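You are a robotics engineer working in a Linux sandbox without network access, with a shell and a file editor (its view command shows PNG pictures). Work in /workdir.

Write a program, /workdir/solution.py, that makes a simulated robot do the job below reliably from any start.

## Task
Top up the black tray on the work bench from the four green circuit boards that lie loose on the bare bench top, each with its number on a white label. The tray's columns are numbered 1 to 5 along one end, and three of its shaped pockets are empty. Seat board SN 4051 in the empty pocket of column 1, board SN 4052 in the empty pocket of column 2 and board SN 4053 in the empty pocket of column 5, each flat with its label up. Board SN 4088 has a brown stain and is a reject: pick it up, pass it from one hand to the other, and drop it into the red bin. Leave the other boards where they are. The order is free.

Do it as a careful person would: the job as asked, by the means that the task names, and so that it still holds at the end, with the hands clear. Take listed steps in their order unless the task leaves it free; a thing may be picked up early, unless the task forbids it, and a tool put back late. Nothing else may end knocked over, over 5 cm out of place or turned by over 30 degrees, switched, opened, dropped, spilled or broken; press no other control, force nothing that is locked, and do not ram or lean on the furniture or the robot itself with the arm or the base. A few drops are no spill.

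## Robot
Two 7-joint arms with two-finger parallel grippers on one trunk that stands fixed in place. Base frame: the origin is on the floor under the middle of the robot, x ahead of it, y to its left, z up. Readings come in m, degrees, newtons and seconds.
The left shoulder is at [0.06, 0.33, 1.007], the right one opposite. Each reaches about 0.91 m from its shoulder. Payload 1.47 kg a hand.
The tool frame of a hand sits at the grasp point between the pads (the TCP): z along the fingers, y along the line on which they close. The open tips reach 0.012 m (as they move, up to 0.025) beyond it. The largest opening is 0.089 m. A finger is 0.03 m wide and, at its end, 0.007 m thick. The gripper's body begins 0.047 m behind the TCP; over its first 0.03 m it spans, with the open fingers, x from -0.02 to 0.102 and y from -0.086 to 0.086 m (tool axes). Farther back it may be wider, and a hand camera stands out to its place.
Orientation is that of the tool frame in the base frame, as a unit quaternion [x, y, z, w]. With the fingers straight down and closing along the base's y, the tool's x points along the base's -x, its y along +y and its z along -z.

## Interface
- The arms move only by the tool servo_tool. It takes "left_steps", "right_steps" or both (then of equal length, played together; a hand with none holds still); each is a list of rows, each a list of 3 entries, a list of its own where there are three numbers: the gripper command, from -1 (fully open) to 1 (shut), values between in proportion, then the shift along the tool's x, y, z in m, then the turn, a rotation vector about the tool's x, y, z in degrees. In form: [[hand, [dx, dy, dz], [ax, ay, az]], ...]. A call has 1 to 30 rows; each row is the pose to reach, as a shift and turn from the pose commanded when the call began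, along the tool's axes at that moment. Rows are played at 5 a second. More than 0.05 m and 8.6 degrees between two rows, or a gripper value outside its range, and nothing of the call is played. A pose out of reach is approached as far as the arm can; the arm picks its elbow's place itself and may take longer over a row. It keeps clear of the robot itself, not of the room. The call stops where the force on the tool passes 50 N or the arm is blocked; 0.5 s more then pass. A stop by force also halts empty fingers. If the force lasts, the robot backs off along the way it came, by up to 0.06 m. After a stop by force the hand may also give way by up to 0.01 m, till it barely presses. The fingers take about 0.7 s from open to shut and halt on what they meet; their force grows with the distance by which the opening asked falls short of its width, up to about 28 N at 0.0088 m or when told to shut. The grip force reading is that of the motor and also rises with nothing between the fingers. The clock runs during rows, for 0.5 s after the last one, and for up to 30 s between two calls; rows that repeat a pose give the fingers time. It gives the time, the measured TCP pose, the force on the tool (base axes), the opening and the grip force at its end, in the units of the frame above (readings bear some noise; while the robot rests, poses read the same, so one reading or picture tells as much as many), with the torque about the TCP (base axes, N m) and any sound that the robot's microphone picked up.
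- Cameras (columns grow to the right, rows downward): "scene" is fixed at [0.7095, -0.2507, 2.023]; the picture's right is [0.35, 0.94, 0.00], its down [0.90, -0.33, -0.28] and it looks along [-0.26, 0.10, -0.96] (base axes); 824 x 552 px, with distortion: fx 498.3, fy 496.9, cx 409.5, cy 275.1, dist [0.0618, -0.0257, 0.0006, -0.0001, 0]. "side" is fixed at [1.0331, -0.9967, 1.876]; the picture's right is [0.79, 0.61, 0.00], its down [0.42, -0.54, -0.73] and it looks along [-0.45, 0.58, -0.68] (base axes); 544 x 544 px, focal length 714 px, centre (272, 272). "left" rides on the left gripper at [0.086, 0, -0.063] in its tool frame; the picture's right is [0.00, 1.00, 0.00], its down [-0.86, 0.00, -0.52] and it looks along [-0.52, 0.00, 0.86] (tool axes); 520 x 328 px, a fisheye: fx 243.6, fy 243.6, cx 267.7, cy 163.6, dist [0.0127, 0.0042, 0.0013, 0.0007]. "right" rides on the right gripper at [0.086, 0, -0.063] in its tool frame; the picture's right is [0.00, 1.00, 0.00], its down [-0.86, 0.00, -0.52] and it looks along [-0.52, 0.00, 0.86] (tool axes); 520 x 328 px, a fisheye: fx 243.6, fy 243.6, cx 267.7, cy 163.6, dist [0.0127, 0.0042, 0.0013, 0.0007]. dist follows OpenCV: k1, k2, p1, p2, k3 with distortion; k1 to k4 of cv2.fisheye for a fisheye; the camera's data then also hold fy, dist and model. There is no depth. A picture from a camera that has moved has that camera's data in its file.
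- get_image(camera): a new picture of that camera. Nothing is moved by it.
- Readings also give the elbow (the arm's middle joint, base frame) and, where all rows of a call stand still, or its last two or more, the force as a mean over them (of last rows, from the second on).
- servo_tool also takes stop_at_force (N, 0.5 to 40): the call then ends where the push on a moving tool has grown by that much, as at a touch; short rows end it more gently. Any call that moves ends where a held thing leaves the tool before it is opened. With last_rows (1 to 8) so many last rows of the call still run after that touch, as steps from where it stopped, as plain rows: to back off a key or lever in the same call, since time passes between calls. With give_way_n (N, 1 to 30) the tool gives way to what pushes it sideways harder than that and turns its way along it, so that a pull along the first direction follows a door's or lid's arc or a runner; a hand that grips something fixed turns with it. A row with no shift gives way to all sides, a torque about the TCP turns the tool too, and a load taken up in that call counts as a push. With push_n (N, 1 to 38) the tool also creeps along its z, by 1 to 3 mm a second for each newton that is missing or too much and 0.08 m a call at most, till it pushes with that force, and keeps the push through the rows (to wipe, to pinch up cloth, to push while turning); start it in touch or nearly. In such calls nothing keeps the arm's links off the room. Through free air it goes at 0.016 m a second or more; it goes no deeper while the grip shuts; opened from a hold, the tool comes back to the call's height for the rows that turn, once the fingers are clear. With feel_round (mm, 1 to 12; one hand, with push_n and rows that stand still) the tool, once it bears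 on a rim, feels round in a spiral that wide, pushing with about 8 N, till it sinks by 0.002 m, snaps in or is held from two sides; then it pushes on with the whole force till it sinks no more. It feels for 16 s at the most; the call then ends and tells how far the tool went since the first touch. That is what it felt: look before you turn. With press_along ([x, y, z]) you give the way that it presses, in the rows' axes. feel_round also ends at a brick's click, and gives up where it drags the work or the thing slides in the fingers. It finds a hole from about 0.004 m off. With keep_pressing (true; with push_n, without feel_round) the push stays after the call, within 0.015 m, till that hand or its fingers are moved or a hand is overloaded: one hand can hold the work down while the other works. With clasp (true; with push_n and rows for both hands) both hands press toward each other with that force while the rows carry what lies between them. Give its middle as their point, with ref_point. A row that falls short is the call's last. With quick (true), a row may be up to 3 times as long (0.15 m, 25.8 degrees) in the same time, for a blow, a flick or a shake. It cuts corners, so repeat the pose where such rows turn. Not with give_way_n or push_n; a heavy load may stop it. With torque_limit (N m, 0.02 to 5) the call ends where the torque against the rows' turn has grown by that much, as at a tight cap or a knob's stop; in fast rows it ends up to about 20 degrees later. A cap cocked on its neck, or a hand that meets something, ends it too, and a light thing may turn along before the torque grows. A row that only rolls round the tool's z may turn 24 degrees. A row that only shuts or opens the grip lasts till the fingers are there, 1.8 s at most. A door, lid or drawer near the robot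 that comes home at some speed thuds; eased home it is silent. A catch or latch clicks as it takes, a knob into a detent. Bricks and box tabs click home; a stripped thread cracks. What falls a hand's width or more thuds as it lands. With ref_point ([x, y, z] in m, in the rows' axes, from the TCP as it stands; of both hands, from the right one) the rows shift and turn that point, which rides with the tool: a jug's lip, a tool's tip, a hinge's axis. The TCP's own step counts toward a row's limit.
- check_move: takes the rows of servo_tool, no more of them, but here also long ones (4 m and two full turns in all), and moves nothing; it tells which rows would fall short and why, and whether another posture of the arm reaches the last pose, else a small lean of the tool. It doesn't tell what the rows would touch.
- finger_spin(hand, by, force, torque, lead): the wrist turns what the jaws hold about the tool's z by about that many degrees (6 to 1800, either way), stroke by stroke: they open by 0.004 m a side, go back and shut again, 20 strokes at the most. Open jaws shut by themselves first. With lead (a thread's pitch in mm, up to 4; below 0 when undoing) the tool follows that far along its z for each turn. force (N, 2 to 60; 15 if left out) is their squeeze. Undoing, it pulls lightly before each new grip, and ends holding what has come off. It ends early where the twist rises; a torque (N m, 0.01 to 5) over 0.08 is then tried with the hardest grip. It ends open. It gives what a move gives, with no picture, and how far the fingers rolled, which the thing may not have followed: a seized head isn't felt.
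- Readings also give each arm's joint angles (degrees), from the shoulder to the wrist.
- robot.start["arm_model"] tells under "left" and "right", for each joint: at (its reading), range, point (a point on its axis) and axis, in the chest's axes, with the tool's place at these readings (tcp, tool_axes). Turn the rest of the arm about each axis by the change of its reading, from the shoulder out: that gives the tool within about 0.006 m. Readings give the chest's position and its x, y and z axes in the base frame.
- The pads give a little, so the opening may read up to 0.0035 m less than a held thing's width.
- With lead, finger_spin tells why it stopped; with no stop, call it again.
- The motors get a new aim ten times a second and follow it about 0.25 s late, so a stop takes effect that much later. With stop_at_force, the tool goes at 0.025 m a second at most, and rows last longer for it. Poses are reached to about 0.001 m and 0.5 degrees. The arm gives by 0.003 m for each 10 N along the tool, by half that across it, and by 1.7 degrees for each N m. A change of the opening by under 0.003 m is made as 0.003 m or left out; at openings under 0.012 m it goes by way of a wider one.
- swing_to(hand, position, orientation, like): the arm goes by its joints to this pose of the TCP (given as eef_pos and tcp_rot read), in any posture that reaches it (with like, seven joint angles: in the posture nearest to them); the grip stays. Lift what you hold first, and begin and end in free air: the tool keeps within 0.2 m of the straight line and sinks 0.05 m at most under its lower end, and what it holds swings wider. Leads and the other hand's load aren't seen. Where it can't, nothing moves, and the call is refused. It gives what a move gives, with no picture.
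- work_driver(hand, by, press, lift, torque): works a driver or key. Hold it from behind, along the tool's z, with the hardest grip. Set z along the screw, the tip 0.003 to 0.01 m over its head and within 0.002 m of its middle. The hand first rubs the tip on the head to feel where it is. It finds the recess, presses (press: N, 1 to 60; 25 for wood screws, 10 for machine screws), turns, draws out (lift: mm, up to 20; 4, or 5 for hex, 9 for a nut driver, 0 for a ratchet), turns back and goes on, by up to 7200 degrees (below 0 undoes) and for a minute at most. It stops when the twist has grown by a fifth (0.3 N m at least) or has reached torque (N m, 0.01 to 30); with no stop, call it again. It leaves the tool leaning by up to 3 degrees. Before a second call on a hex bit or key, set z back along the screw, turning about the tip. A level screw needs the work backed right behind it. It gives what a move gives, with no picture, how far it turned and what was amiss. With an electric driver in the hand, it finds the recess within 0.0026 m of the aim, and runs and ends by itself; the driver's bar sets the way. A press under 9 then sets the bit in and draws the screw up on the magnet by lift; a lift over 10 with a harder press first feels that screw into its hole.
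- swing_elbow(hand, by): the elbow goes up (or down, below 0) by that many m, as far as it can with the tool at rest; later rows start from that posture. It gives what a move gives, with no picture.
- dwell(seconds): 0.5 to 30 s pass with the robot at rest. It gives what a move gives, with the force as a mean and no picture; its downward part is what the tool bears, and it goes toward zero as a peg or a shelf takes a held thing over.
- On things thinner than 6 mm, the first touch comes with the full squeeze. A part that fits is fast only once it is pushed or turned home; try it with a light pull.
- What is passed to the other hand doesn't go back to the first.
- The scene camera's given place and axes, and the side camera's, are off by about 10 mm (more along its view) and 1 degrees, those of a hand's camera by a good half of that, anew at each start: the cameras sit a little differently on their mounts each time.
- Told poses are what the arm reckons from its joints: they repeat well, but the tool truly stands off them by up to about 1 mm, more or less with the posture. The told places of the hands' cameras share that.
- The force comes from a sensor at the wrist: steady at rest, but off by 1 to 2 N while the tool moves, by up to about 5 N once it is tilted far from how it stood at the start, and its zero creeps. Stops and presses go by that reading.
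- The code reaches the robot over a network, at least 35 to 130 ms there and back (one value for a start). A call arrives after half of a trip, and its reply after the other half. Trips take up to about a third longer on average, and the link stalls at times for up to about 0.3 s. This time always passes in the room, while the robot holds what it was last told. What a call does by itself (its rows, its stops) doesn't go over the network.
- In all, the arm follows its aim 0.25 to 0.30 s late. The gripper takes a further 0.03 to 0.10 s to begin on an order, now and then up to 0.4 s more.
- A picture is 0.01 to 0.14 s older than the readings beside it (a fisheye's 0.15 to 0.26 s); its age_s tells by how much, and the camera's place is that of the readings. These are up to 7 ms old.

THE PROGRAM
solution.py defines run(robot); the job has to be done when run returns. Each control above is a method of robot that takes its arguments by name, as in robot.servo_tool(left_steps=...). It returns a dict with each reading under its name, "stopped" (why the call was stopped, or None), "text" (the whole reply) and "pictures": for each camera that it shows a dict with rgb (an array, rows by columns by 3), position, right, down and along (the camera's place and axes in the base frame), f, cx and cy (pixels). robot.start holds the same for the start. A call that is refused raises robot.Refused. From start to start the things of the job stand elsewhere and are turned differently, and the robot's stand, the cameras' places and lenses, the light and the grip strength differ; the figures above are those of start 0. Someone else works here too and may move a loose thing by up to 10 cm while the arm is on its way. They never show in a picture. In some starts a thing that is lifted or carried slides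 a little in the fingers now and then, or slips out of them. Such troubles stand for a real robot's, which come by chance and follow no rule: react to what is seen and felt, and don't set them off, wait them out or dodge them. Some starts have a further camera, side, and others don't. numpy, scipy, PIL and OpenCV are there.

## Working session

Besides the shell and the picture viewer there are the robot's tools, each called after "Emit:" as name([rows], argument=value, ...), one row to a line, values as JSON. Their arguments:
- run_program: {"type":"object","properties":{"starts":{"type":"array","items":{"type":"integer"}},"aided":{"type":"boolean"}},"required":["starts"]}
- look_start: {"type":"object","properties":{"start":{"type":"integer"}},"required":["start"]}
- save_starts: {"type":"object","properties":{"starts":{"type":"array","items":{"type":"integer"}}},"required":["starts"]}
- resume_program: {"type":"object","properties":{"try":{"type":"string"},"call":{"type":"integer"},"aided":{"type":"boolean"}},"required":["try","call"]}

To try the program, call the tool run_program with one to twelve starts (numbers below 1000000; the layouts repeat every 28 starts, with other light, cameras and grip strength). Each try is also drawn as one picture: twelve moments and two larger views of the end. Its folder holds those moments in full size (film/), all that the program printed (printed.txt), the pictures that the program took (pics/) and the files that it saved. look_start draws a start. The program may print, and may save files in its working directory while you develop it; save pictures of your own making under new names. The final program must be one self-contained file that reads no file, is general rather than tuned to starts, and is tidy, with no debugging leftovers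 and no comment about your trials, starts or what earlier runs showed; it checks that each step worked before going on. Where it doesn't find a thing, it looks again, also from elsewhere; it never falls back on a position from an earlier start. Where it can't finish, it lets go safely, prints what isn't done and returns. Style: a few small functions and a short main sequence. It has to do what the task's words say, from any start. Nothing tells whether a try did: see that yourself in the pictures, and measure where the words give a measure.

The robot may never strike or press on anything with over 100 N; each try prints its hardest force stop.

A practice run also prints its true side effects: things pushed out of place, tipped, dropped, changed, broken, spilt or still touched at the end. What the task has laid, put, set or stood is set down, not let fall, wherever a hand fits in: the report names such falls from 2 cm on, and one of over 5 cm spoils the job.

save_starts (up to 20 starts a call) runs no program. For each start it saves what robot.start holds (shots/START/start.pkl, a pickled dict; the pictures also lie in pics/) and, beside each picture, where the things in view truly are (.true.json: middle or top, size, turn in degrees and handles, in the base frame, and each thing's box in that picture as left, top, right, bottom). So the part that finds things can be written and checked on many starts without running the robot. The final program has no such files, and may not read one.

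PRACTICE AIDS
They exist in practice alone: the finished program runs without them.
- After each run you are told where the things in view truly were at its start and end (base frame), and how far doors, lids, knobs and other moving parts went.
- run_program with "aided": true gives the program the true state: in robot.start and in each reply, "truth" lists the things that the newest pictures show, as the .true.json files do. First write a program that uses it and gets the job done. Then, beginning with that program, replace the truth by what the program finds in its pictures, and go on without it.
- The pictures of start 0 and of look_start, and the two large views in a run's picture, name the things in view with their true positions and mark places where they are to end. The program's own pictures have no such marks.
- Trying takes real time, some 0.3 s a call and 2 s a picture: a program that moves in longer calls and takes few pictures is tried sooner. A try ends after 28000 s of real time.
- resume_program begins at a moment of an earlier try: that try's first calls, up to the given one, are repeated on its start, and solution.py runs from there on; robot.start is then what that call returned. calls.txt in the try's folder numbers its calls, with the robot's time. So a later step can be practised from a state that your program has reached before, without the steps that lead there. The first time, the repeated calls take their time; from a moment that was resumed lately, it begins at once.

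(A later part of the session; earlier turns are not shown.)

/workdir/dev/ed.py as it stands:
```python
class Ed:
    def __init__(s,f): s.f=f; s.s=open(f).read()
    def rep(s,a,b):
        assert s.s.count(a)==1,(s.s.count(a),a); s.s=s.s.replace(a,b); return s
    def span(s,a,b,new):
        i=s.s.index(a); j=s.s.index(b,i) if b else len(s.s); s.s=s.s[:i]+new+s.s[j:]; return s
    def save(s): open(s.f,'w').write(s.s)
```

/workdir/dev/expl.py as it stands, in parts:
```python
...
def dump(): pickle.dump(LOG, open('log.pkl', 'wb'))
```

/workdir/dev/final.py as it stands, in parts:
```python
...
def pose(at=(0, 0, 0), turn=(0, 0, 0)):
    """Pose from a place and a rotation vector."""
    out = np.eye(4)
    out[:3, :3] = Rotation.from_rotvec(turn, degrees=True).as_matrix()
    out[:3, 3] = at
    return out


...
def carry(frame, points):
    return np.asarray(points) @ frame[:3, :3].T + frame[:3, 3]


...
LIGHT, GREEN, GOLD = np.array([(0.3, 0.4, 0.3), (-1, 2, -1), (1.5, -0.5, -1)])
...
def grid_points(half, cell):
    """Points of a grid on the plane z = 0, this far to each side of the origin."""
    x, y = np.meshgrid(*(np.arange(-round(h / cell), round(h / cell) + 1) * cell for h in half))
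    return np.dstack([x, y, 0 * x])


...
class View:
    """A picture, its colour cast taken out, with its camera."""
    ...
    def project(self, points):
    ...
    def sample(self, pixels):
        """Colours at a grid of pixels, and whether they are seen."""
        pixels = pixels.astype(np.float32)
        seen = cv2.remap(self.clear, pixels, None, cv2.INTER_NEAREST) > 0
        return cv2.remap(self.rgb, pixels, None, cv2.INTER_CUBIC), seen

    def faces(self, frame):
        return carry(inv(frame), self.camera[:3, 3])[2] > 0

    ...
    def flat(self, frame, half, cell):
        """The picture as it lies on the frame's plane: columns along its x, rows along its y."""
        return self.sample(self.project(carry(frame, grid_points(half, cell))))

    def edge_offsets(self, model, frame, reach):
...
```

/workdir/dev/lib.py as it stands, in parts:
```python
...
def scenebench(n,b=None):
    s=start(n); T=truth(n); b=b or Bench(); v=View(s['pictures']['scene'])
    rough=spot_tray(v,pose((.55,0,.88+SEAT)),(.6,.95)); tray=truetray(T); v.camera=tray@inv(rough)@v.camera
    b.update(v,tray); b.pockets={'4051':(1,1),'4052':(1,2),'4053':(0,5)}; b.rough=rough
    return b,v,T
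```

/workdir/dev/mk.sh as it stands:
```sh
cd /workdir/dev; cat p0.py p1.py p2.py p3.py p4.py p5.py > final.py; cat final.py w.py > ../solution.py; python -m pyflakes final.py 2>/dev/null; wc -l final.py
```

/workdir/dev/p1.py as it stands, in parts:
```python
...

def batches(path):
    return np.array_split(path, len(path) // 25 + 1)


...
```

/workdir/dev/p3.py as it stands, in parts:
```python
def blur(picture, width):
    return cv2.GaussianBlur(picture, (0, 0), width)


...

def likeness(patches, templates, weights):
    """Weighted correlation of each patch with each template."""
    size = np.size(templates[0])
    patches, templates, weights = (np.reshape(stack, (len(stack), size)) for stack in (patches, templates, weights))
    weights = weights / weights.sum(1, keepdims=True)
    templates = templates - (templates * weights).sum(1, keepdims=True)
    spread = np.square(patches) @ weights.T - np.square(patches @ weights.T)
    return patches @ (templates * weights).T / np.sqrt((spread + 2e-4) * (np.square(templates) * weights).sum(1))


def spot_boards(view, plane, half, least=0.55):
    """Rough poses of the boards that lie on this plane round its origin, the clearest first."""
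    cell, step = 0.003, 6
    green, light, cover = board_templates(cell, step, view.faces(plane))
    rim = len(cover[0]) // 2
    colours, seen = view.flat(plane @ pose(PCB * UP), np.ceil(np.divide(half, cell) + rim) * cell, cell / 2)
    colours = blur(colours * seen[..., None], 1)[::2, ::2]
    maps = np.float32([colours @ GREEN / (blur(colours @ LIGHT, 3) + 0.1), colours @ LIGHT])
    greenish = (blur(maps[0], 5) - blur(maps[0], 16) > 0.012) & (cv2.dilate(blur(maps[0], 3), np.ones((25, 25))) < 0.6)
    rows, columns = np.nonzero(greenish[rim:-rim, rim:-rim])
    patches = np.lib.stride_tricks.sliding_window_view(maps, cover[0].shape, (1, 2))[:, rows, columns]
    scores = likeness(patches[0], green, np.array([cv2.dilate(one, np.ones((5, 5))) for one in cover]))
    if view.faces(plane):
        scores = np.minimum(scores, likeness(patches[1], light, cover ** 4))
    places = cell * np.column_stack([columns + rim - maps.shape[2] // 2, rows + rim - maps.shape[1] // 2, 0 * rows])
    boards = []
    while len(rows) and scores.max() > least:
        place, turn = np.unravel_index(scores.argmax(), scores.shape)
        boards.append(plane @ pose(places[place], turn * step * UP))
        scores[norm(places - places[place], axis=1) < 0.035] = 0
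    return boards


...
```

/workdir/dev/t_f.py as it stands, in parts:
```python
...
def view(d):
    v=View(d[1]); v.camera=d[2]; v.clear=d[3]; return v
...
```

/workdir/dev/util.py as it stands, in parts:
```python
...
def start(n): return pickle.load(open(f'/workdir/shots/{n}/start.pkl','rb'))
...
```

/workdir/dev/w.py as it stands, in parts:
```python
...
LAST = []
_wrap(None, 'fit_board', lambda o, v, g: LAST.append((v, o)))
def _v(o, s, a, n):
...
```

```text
truly, parts that move: tester power switch turns from 0 (shut) to 90 (open) degrees: 0 at the start, 0 to 0 on the way, 0 at the end; green start button slides from 0 (shut) to 4 (open) mm: -0 at the start, -0 to -0 on the way, -0 at the end; white near button slides from 0 (shut) to 4 (open) mm: -0 at the start, -0 to -0 on the way, -0 at the end; black far button slides from 0 (shut) to 4 (open) mm: -0 at the start, -0 to -0 on the way, -0 at the end; red stop button slides from 0 (shut) to 7 (open) mm: 0 at the start, 0 to 0 on the way, 0 at the end; drive switch turns from 0 (shut) to 90 (open) degrees: 0 at the start, 0 to 0 on the way, 0 at the end; clamp switch turns from 0 (shut) to 90 (open) degrees: 0 at the start, 0 to 0 on the way, 0 at the end; red air valve turns from 0 (shut) to 90 (open) degrees: 0 at the start, 0 to 0 on the way, 0 at the end
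Setback: the board slipped out of the right hand
Setback: the board is not where it was expected
Traceback (most recent call last):
  File "solution.py", line 1351, in run
    try: _run(_Robot(robot))
         ~~~~^^^^^^^^^^^^^^^
  File "solution.py", line 1262, in run
    if job.todo and not job.attempt(job.step):
                        ~~~~~~~~~~~^^^^^^^^^^
  File "solution.py", line 1251, in attempt
    action()
    ~~~~~~^^
  File "solution.py", line 1346, in _s
    _step(self)
    ~~~~~^^^^^^
  File "solution.py", line 1232, in step
    self.handle(board)
    ~~~~~~~~~~~^^^^^^^
  File "solution.py", line 1214, in handle
    self.pick(plan)
    ~~~~~~~~~^^^^^^
  File "solution.py", line 1294, in inner
    out = old(*a, **k)
  File "solution.py", line 1095, in pick
    arm.check_hold()
    ~~~~~~~~~~~~~~^^
  File "solution.py", line 1341, in _h
    old = self.held; v = _hold(self); ev('hold change', _six(inv(old) @ self.held), 'share', round(match_board(v, self.tool @ self.held)[1], 2)); return v
                         ~~~~~^^^^^^
  File "solution.py", line 289, in check_hold
    self.held = inv(self.tool) @ fit_board(view, [self.tool @ droop @ self.held for droop in droops], least)
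                                 ~~~~~~~~~^^^^^^^^^^^^^^^^^^^^^^^^^^^^^^^^^^^^^^^^^^^^^^^^^^^^^^^^^^^^^^^^^^
  File "solution.py", line 1295, in inner
    if after: after(out, *a, **k)
              ~~~~~^^^^^^^^^^^^^^
TypeError: <lambda>() takes 3 positional arguments but 4 were given

start 346: the program crashed; ended at 79 s after 36 calls; force stops 0; side effects: cart board c3 is still touched; picture: runs/028_start346/film.png
truly, at the start (base frame, m): circuit board middle [0.551, 0.429, 0.887], turned -26.0 degrees; rework bin middle [0.443, -0.389, 0.91], turned 116.0 degrees; circuit board middle [0.564, 0.28, 0.887], turned -169.0 degrees; station tray pocket B1 top [0.61, 0.08, 0.911], turned -90.0 degrees; circuit board middle [0.43, 0.38, 0.887], turned -84.0 degrees; station tray pocket B2 top [0.61, 0.006, 0.911], turned -90.0 degrees; circuit board middle [0.81, -0.345, 0.887], turned 133.0 degrees; station tray pocket A5 top [0.498, -0.214, 0.911], turned -90.0 degrees; circuit board middle [0.498, -0.14, 0.918], turned -90.0 degrees; circuit board middle [0.498, -0.067, 0.918], turned -91.0 degrees; circuit board middle [0.498, 0.007, 0.918], turned -91.0 degrees; circuit board middle [0.61, -0.14, 0.918], turned -90.0 degrees; circuit board middle [0.498, 0.08, 0.918], turned -90.0 degrees; circuit board middle [0.61, -0.214, 0.918], turned -89.0 degrees; circuit board middle [0.61, -0.068, 0.918], turned -90.0 degrees; station tray middle [0.66, -0.067, 0.917], turned -90.0 degrees
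truly, at the end (base frame, m): circuit board middle [0.551, 0.429, 0.887], turned -26.0 degrees; rework bin middle [0.443, -0.389, 0.91], turned 116.0 degrees; circuit board middle [0.564, 0.28, 0.887], turned -169.0 degrees; station tray pocket B1 top [0.61, 0.08, 0.911], turned -90.0 degrees; circuit board middle [0.43, 0.38, 0.887], turned -84.0 degrees; station tray pocket B2 top [0.61, 0.006, 0.911], turned -90.0 degrees; circuit board middle [0.81, -0.346, 0.915], turned 132.0 degrees; station tray pocket A5 top [0.498, -0.214, 0.911], turned -90.0 degrees; circuit board middle [0.834, -0.214, 0.918], turned -91.0 degrees; circuit board middle [0.722, -0.214, 0.918], turned -89.0 degrees; circuit board middle [0.61, -0.214, 0.918], turned -89.0 degrees; circuit board middle [0.834, -0.141, 0.918], turned -90.0 degrees; circuit board middle [0.722, -0.141, 0.918], turned -90.0 degrees; circuit board middle [0.61, -0.14, 0.918], turned -90.0 degrees; circuit board middle [0.835, -0.067, 0.918], turned -90.0 degrees; circuit board middle [0.722, -0.067, 0.918], turned -90.0 degrees
truly, parts that move: white near button slides from 0 (shut) to 4 (open) mm: -0 at the start, -0 to -0 on the way, -0 at the end; drive switch turns from 0 (shut) to 90 (open) degrees: 0 at the start, 0 to 0 on the way, 0 at the end; black far button slides from 0 (shut) to 4 (open) mm: -0 at the start, -0 to -0 on the way, -0 at the end; clamp switch turns from 0 (shut) to 90 (open) degrees: 0 at the start, 0 to 0 on the way, 0 at the end; red stop button slides from 0 (shut) to 7 (open) mm: 0 at the start, 0 to 0 on the way, 0 at the end
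Traceback (most recent call last):
  File "solution.py", line 1351, in run
    try: _run(_Robot(robot))
         ~~~~^^^^^^^^^^^^^^^
  File "solution.py", line 1262, in run
    if job.todo and not job.attempt(job.step):
                        ~~~~~~~~~~~^^^^^^^^^^
  File "solution.py", line 1251, in attempt
    action()
    ~~~~~~^^
  File "solution.py", line 1346, in _s
    _step(self)
    ~~~~~^^^^^^
  File "solution.py", line 1232, in step
    self.handle(board)
    ~~~~~~~~~~~^^^^^^^
  File "solution.py", line 1214, in handle
    self.pick(plan)
    ~~~~~~~~~^^^^^^
  File "solution.py", line 1294, in inner
    out = old(*a, **k)
  File "solution.py", line 1095, in pick
    arm.check_hold()
    ~~~~~~~~~~~~~~^^
  File "solution.py", line 1341, in _h
    old = self.held; v = _hold(self); ev('hold change', _six(inv(old) @ self.held), 'share', round(match_board(v, self.tool @ self.held)[1], 2)); return v
                         ~~~~~^^^^^^
  File "solution.py", line 289, in check_hold
    self.held = inv(self.tool) @ fit_board(view, [self.tool @ droop @ self.held for droop in droops], least)
                                 ~~~~~~~~~^^^^^^^^^^^^^^^^^^^^^^^^^^^^^^^^^^^^^^^^^^^^^^^^^^^^^^^^^^^^^^^^^^
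  File "solution.py", line 1295, in inner
    if after: after(out, *a, **k)
              ~~~~~^^^^^^^^^^^^^^
TypeError: <lambda>() takes 3 positional arguments but 4 were given
```

```bash
cd /workdir && sed -i "s/lambda o, v, g: LAST.append/lambda o, v, *a: LAST.append/" dev/w.py && sh dev/mk.sh; ls -la runs/028_start335 runs/028_start335/pics; cat runs/028_start335/printed.txt; cat runs/028_start335/calls.txt runs/028_start335/events.txt; head -16 runs/028_start336/calls.txt; ps -eo pid,etime,rss,cmd --sort=-rss | head -8 | cut -c1-150; free -m; cat /sys/fs/cgroup/memory.max /sys/fs/cgroup/memory.events /sys/fs/cgroup/memory.peak 2>/dev/null
```

```text
1266 final.py
runs/028_start335:
total 1476
drwxr-xr-x   4 agent agent    4096 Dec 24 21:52 .
drwxr-xr-x 128 agent agent    4096 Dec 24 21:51 ..
-rw-r--r--   1 agent agent     216 Jan  1  1970 calls.txt
-rw-r--r--   1 agent agent     145 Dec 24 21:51 events.txt
drwxr-xr-x   2 agent agent    4096 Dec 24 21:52 film
-rw-r--r--   1 agent agent 1409684 Jan  1  1970 film.png
drwxr-xr-x   2 agent agent    4096 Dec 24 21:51 pics
-rw-r--r--   1 agent agent       0 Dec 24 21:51 printed.txt
-rw-r--r--   1 agent agent   70910 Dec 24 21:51 solution.py

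runs/028_start335/pics:
total 3100
drwxr-xr-x 2 agent agent   4096 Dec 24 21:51 .
drwxr-xr-x 4 agent agent   4096 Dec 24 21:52 ..
-rw-r--r-- 1 agent agent    270 Jan  1  1970 000_left.json
-rw-r--r-- 1 agent agent 264733 Jan  1  1970 000_left.png
-rw-r--r-- 1 agent agent    271 Jan  1  1970 000_right.json
-rw-r--r-- 1 agent agent 290153 Jan  1  1970 000_right.png
-rw-r--r-- 1 agent agent    273 Jan  1  1970 000_scene.json
-rw-r--r-- 1 agent agent 752143 Jan  1  1970 000_scene.png
-rw-r--r-- 1 agent agent    197 Jan  1  1970 000_side.json
-rw-r--r-- 1 agent agent 531669 Jan  1  1970 000_side.png
-rw-r--r-- 1 agent agent    274 Jan  1  1970 007_left.json
-rw-r--r-- 1 agent agent 257479 Jan  1  1970 007_left.png
-rw-r--r-- 1 agent agent    271 Jan  1  1970 014_right.json
-rw-r--r-- 1 agent agent 284115 Jan  1  1970 014_right.png
-rw-r--r-- 1 agent agent    273 Jan  1  1970 015_scene.json
-rw-r--r-- 1 agent agent 746969 Jan  1  1970 015_scene.png
1 0.3 s check_move
2 5.8 s servo_tool
3 5.9 s check_move
4 11.2 s servo_tool
5 11.4 s get_image
6 11.7 s check_move
7 17.2 s servo_tool
8 17.4 s check_move
9 22.7 s servo_tool
10 22.8 s get_image
11 23.1 s get_image
  11.2 look 0 left ['overview', 'survey', 'step'] gauged 0.93
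  22.7 look 1 right ['overview', 'survey', 'step'] gauged 0.96
  22.7 look 2 scene
1 0.2 s check_move
2 5.5 s servo_tool
3 5.6 s check_move
4 10.9 s servo_tool
5 11.0 s get_image
6 11.4 s check_move
7 16.6 s servo_tool
8 16.8 s check_move
9 22.0 s servo_tool
10 22.1 s get_image
11 22.4 s get_image
12 27.4 s check_move
13 30.9 s servo_tool
14 31.0 s check_move
15 34.1 s servo_tool
16 34.2 s get_image
  PID     ELAPSED   RSS CMD
    1    08:15:50 13824 /process_api --firecracker-init --addr 0.0.0.0:2024 --max-ws-buffer-size 32768 --block-local-connections --log-vsock-port 5002
 9374       00:00  3924 ps -eo pid,etime,rss,cmd --sort=-rss
 9376       00:00  3316 cut -c1-150
  445    08:15:45  3300 bash /dev/fd/3
 9360       00:00  3292 bash /dev/fd/3
 9375       00:00  3220 head -8
               total        used        free      shared  buff/cache   available
Mem:            3984         344        3535          13         327        3640
Swap:              0           0           0
```

```bash
cd /workdir/dev && cat > t_same.py <<'E'
from lib import *
import sys
out=[]
for n in (0,7,13,20):
    b,v,T=scenebench(n); out.append((b.rough,np.array(b.boards),b.bin,b.clutter))
if sys.argv[1]=='save': pickle.dump(out,open('/tmp/same.pkl','wb'))
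else: print([[float(np.abs(x-y).max()) for x,y in zip(a,b)] for a,b in zip(out,pickle.load(open('/tmp/same.pkl','rb')))])
E
python t_same.py save && python - <<'E'
from ed import Ed
e=Ed('p3.py')
e.span('def likeness(','def spot_boards','''def likeness(picture, corners, templates, weights):
    """Weighted correlation of each template with the picture's patches that have these top left corners."""
    windows = np.lib.stride_tricks.sliding_window_view(picture, templates[0].shape)
    templates, weights = (np.reshape(stack, (len(stack), -1)) for stack in (templates, weights))
    weights = weights / weights.sum(1, keepdims=True)
    templates = templates - (templates * weights).sum(1, keepdims=True)
    scores, contrast = [], (np.square(templates) * weights).sum(1)
    for part in batches(corners, 1000):
        patches = windows[tuple(part.T)].reshape(-1, weights.shape[1])
        spread = np.square(patches) @ weights.T - np.square(patches @ weights.T)
        scores.append(patches @ (templates * weights).T / np.sqrt((spread + 2e-4) * contrast))
    return np.vstack(scores)


''')
e.span('    maps = np.float32([colours @ GREEN','        place, turn = np.unravel_index','''    brightness = np.float32(colours @ LIGHT)
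    greenness = np.float32(colours @ GREEN / (blur(brightness, 3) + 0.1))
    likely = blur(greenness, 5) - blur(greenness, 16) > 0.012
    likely &= cv2.dilate(blur(greenness, 3), np.ones((25, 25))) < 0.6
    corners = np.argwhere(likely[rim:-rim, rim:-rim])
    scores = likeness(greenness, corners, green, [cv2.dilate(one, np.ones((5, 5))) for one in cover])
    if view.faces(plane):
        scores = np.minimum(scores, likeness(brightness, corners, light, cover ** 4))
    places = cell * (corners + rim - np.array(likely.shape) // 2) @ [(0, 1, 0), (1, 0, 0)]
    boards = []
    while len(places) and scores.max() > least:
''')
e.rep('''        return self.sample(self.project(carry(frame, grid_points(half, cell))))
''','''        strips = batches(grid_points(half, cell), 100)
        return self.sample(np.vstack([np.float32(self.project(carry(frame, strip))) for strip in strips]))
''')
e.save()
e=Ed('p1.py')
e.rep('''def batches(path):
    return np.array_split(path, len(path) // 25 + 1)
''','''def batches(rows, size=25):
    return np.array_split(rows, len(rows) // size + 1)
''')
e.save()
E
python t_same.py cmp; python t_mem.py; python - <<'E'
import sys; sys.path.insert(0,'/workdir/dev')
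from lib import *
p=dict(start(0)['pictures']['scene']); p['rgb']=np.full_like(p['rgb'],90); p['rgb'][::2]=100
print(spot_boards(View(p),pose((.55,0,.9)),(.1,.1)), spot_boards(View(p),pose((.55,0,.9)),(.003,.003)))
E
```

```text
[[0.0, 0.0, 0.0, 0.0], [0.0, 0.0, 0.0, 0.0], [0.0, 0.0, 0.0, 0.0], [0.0, 0.0, 0.0, 0.0]]
base rss 81
spot_tray peak MB 507 s 1.1 rss 670
spot_bin peak MB 79 s 0.6 rss 670
spot_boards peak MB 497 s 1.2 rss 670
update peak MB 497 s 2.6 rss 670
plan peak MB 8 s 0.7 rss 670
plan reject peak MB 27 s 2.4 rss 670
plan room peak MB 98 s 3.7 rss 670
plan flip peak MB 20 s 0.3 rss 670
look peak MB 53 s 0.9 rss 670
[] []Traceback (most recent call last):
  File "<stdin>", line 30, in <module>
  File "/workdir/dev/ed.py", line 4, in rep
    assert s.s.count(a)==1,(s.s.count(a),a); s.s=s.s.replace(a,b); return s
           ^^^^^^^^^^^^^^^
AssertionError: (0, '        return self.sample(self.project(carry(frame, grid_points(half, cell))))\n')
```

```bash
cd /workdir/dev && python - <<'E'
from ed import Ed
e=Ed('p3.py')
e.span('def likeness(','def spot_boards','''def likeness(picture, corners, templates, weights):
    """Weighted correlation of each template with the picture's patches that have these top left corners."""
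    windows = np.lib.stride_tricks.sliding_window_view(picture, templates[0].shape)
    templates, weights = (np.reshape(stack, (len(stack), -1)) for stack in (templates, weights))
    weights = weights / weights.sum(1, keepdims=True)
    templates = templates - (templates * weights).sum(1, keepdims=True)
    scores, contrast = [], (np.square(templates) * weights).sum(1)
    for part in batches(corners, 1000):
        patches = windows[tuple(part.T)].reshape(-1, weights.shape[1])
        spread = np.square(patches) @ weights.T - np.square(patches @ weights.T)
        scores.append(patches @ (templates * weights).T / np.sqrt((spread + 2e-4) * contrast))
    return np.vstack(scores)


''')
e.span('    maps = np.float32([colours @ GREEN','        place, turn = np.unravel_index','''    brightness = np.float32(colours @ LIGHT)
    greenness = np.float32(colours @ GREEN / (blur(brightness, 3) + 0.1))
    likely = blur(greenness, 5) - blur(greenness, 16) > 0.012
    likely &= cv2.dilate(blur(greenness, 3), np.ones((25, 25))) < 0.6
    corners = np.argwhere(likely[rim:-rim, rim:-rim])
    scores = likeness(greenness, corners, green, [cv2.dilate(one, np.ones((5, 5))) for one in cover])
    if view.faces(plane):
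        scores = np.minimum(scores, likeness(brightness, corners, light, cover ** 4))
    places = cell * (corners + rim - np.array(likely.shape) // 2) @ [(0, 1, 0), (1, 0, 0)]
    boards = []
    while len(places) and scores.max() > least:
''')
e.save()
e=Ed('p2.py')
e.rep('''        return self.sample(self.project(carry(frame, grid_points(half, cell))))
''','''        strips = batches(grid_points(half, cell), 100)
        return self.sample(np.vstack([np.float32(self.project(carry(frame, strip))) for strip in strips]))
''')
e.save()
e=Ed('p1.py')
e.rep('''def batches(path):
    return np.array_split(path, len(path) // 25 + 1)
''','''def batches(rows, size=25):
    return np.array_split(rows, len(rows) // size + 1)
''')
e.save()
E
python t_same.py cmp; python t_mem.py; python - <<'E'
import sys; sys.path.insert(0,'/workdir/dev')
from lib import *
p=dict(start(0)['pictures']['scene']); p['rgb']=np.full_like(p['rgb'],90); p['rgb'][::2]=100
print(spot_boards(View(p),pose((.55,0,.9)),(.1,.1)), spot_boards(View(p),pose((.55,0,.9)),(.003,.003)))
E
sh mk.sh
```

```text
[[0.0, 0.0, 0.0, 0.0], [0.0, 0.0, 0.0, 0.0], [0.0, 0.0, 0.0, 0.0], [0.0, 0.0, 0.0, 0.0]]
base rss 81
spot_tray peak MB 55 s 0.8 rss 150
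spot_bin peak MB 79 s 0.6 rss 187
spot_boards peak MB 48 s 0.6 rss 187
update peak MB 79 s 1.3 rss 192
plan peak MB 8 s 0.4 rss 192
plan reject peak MB 27 s 1.4 rss 192
plan room peak MB 98 s 3.4 rss 227
plan flip peak MB 20 s 0.3 rss 227
look peak MB 53 s 1.0 rss 227
[] []
1272 final.py
```

Emit:
run_program(starts=[335])

```text
start 335: the program ran to its end; ended at 497 s after 252 calls; force stops 0; side effects: none; picture: runs/029_start335/film.png
truly, at the start (base frame, m): circuit board middle [0.471, 0.398, 0.887], turned 115.0 degrees; rework bin middle [0.495, -0.458, 0.91], turned -177.0 degrees; circuit board middle [0.623, 0.242, 0.887], turned 161.0 degrees; station tray pocket B1 top [0.66, -0.017, 0.911], turned -90.0 degrees; circuit board middle [0.488, 0.27, 0.887], turned 15.0 degrees; station tray pocket B2 top [0.66, -0.091, 0.911], turned -90.0 degrees; circuit board middle [0.83, -0.504, 0.887], turned -104.0 degrees; station tray pocket A5 top [0.548, -0.311, 0.911], turned -90.0 degrees; circuit board middle [0.548, -0.017, 0.918], turned -90.0 degrees; circuit board middle [0.548, -0.09, 0.918], turned -91.0 degrees; circuit board middle [0.548, -0.237, 0.918], turned -90.0 degrees; circuit board middle [0.548, -0.164, 0.918], turned -91.0 degrees; circuit board middle [0.66, -0.237, 0.918], turned -90.0 degrees; tester power switch middle [0.747, 0.21, 0.966], turned to 0.0 degrees (shut 0.0, open 90.0); circuit board middle [0.66, -0.165, 0.918], turned -90.0 degrees; circuit board middle [0.66, -0.311, 0.918], turned -89.0 degrees
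truly, at the end (base frame, m): circuit board middle [0.472, -0.456, 0.891], turned -72.0 degrees; rework bin middle [0.494, -0.458, 0.91], turned -177.0 degrees; circuit board middle [0.661, -0.018, 0.918], turned -90.0 degrees; station tray pocket B1 top [0.66, -0.017, 0.911], turned -90.0 degrees; circuit board middle [0.662, -0.091, 0.918], turned -90.0 degrees; station tray pocket B2 top [0.66, -0.091, 0.911], turned -90.0 degrees; circuit board middle [0.548, -0.312, 0.918], turned -90.0 degrees; station tray pocket A5 top [0.548, -0.311, 0.911], turned -90.0 degrees
truly, parts that move: tester power switch turns from 0 (shut) to 90 (open) degrees: 0 at the start, 0 to 0 on the way, 0 at the end; green start button slides from 0 (shut) to 4 (open) mm: -0 at the start, -0 to -0 on the way, -0 at the end; white near button slides from 0 (shut) to 4 (open) mm: -0 at the start, -0 to -0 on the way, -0 at the end; black far button slides from 0 (shut) to 4 (open) mm: -0 at the start, -0 to -0 on the way, -0 at the end; red stop button slides from 0 (shut) to 7 (open) mm: 0 at the start, 0 to 0 on the way, 0 at the end; drive switch turns from 0 (shut) to 90 (open) degrees: 0 at the start, 0 to 0 on the way, 0 at the end; clamp switch turns from 0 (shut) to 90 (open) degrees: 0 at the start, 0 to 0 on the way, 0 at the end; tester lid turns from 0 (shut) to 100 (open) degrees: 100 at the start, 100 to 100 on the way, 100 at the end
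done 4053 94
done 4051 231
done 4052 322
Setback: the board slipped out of the left hand
done 4088 492
```

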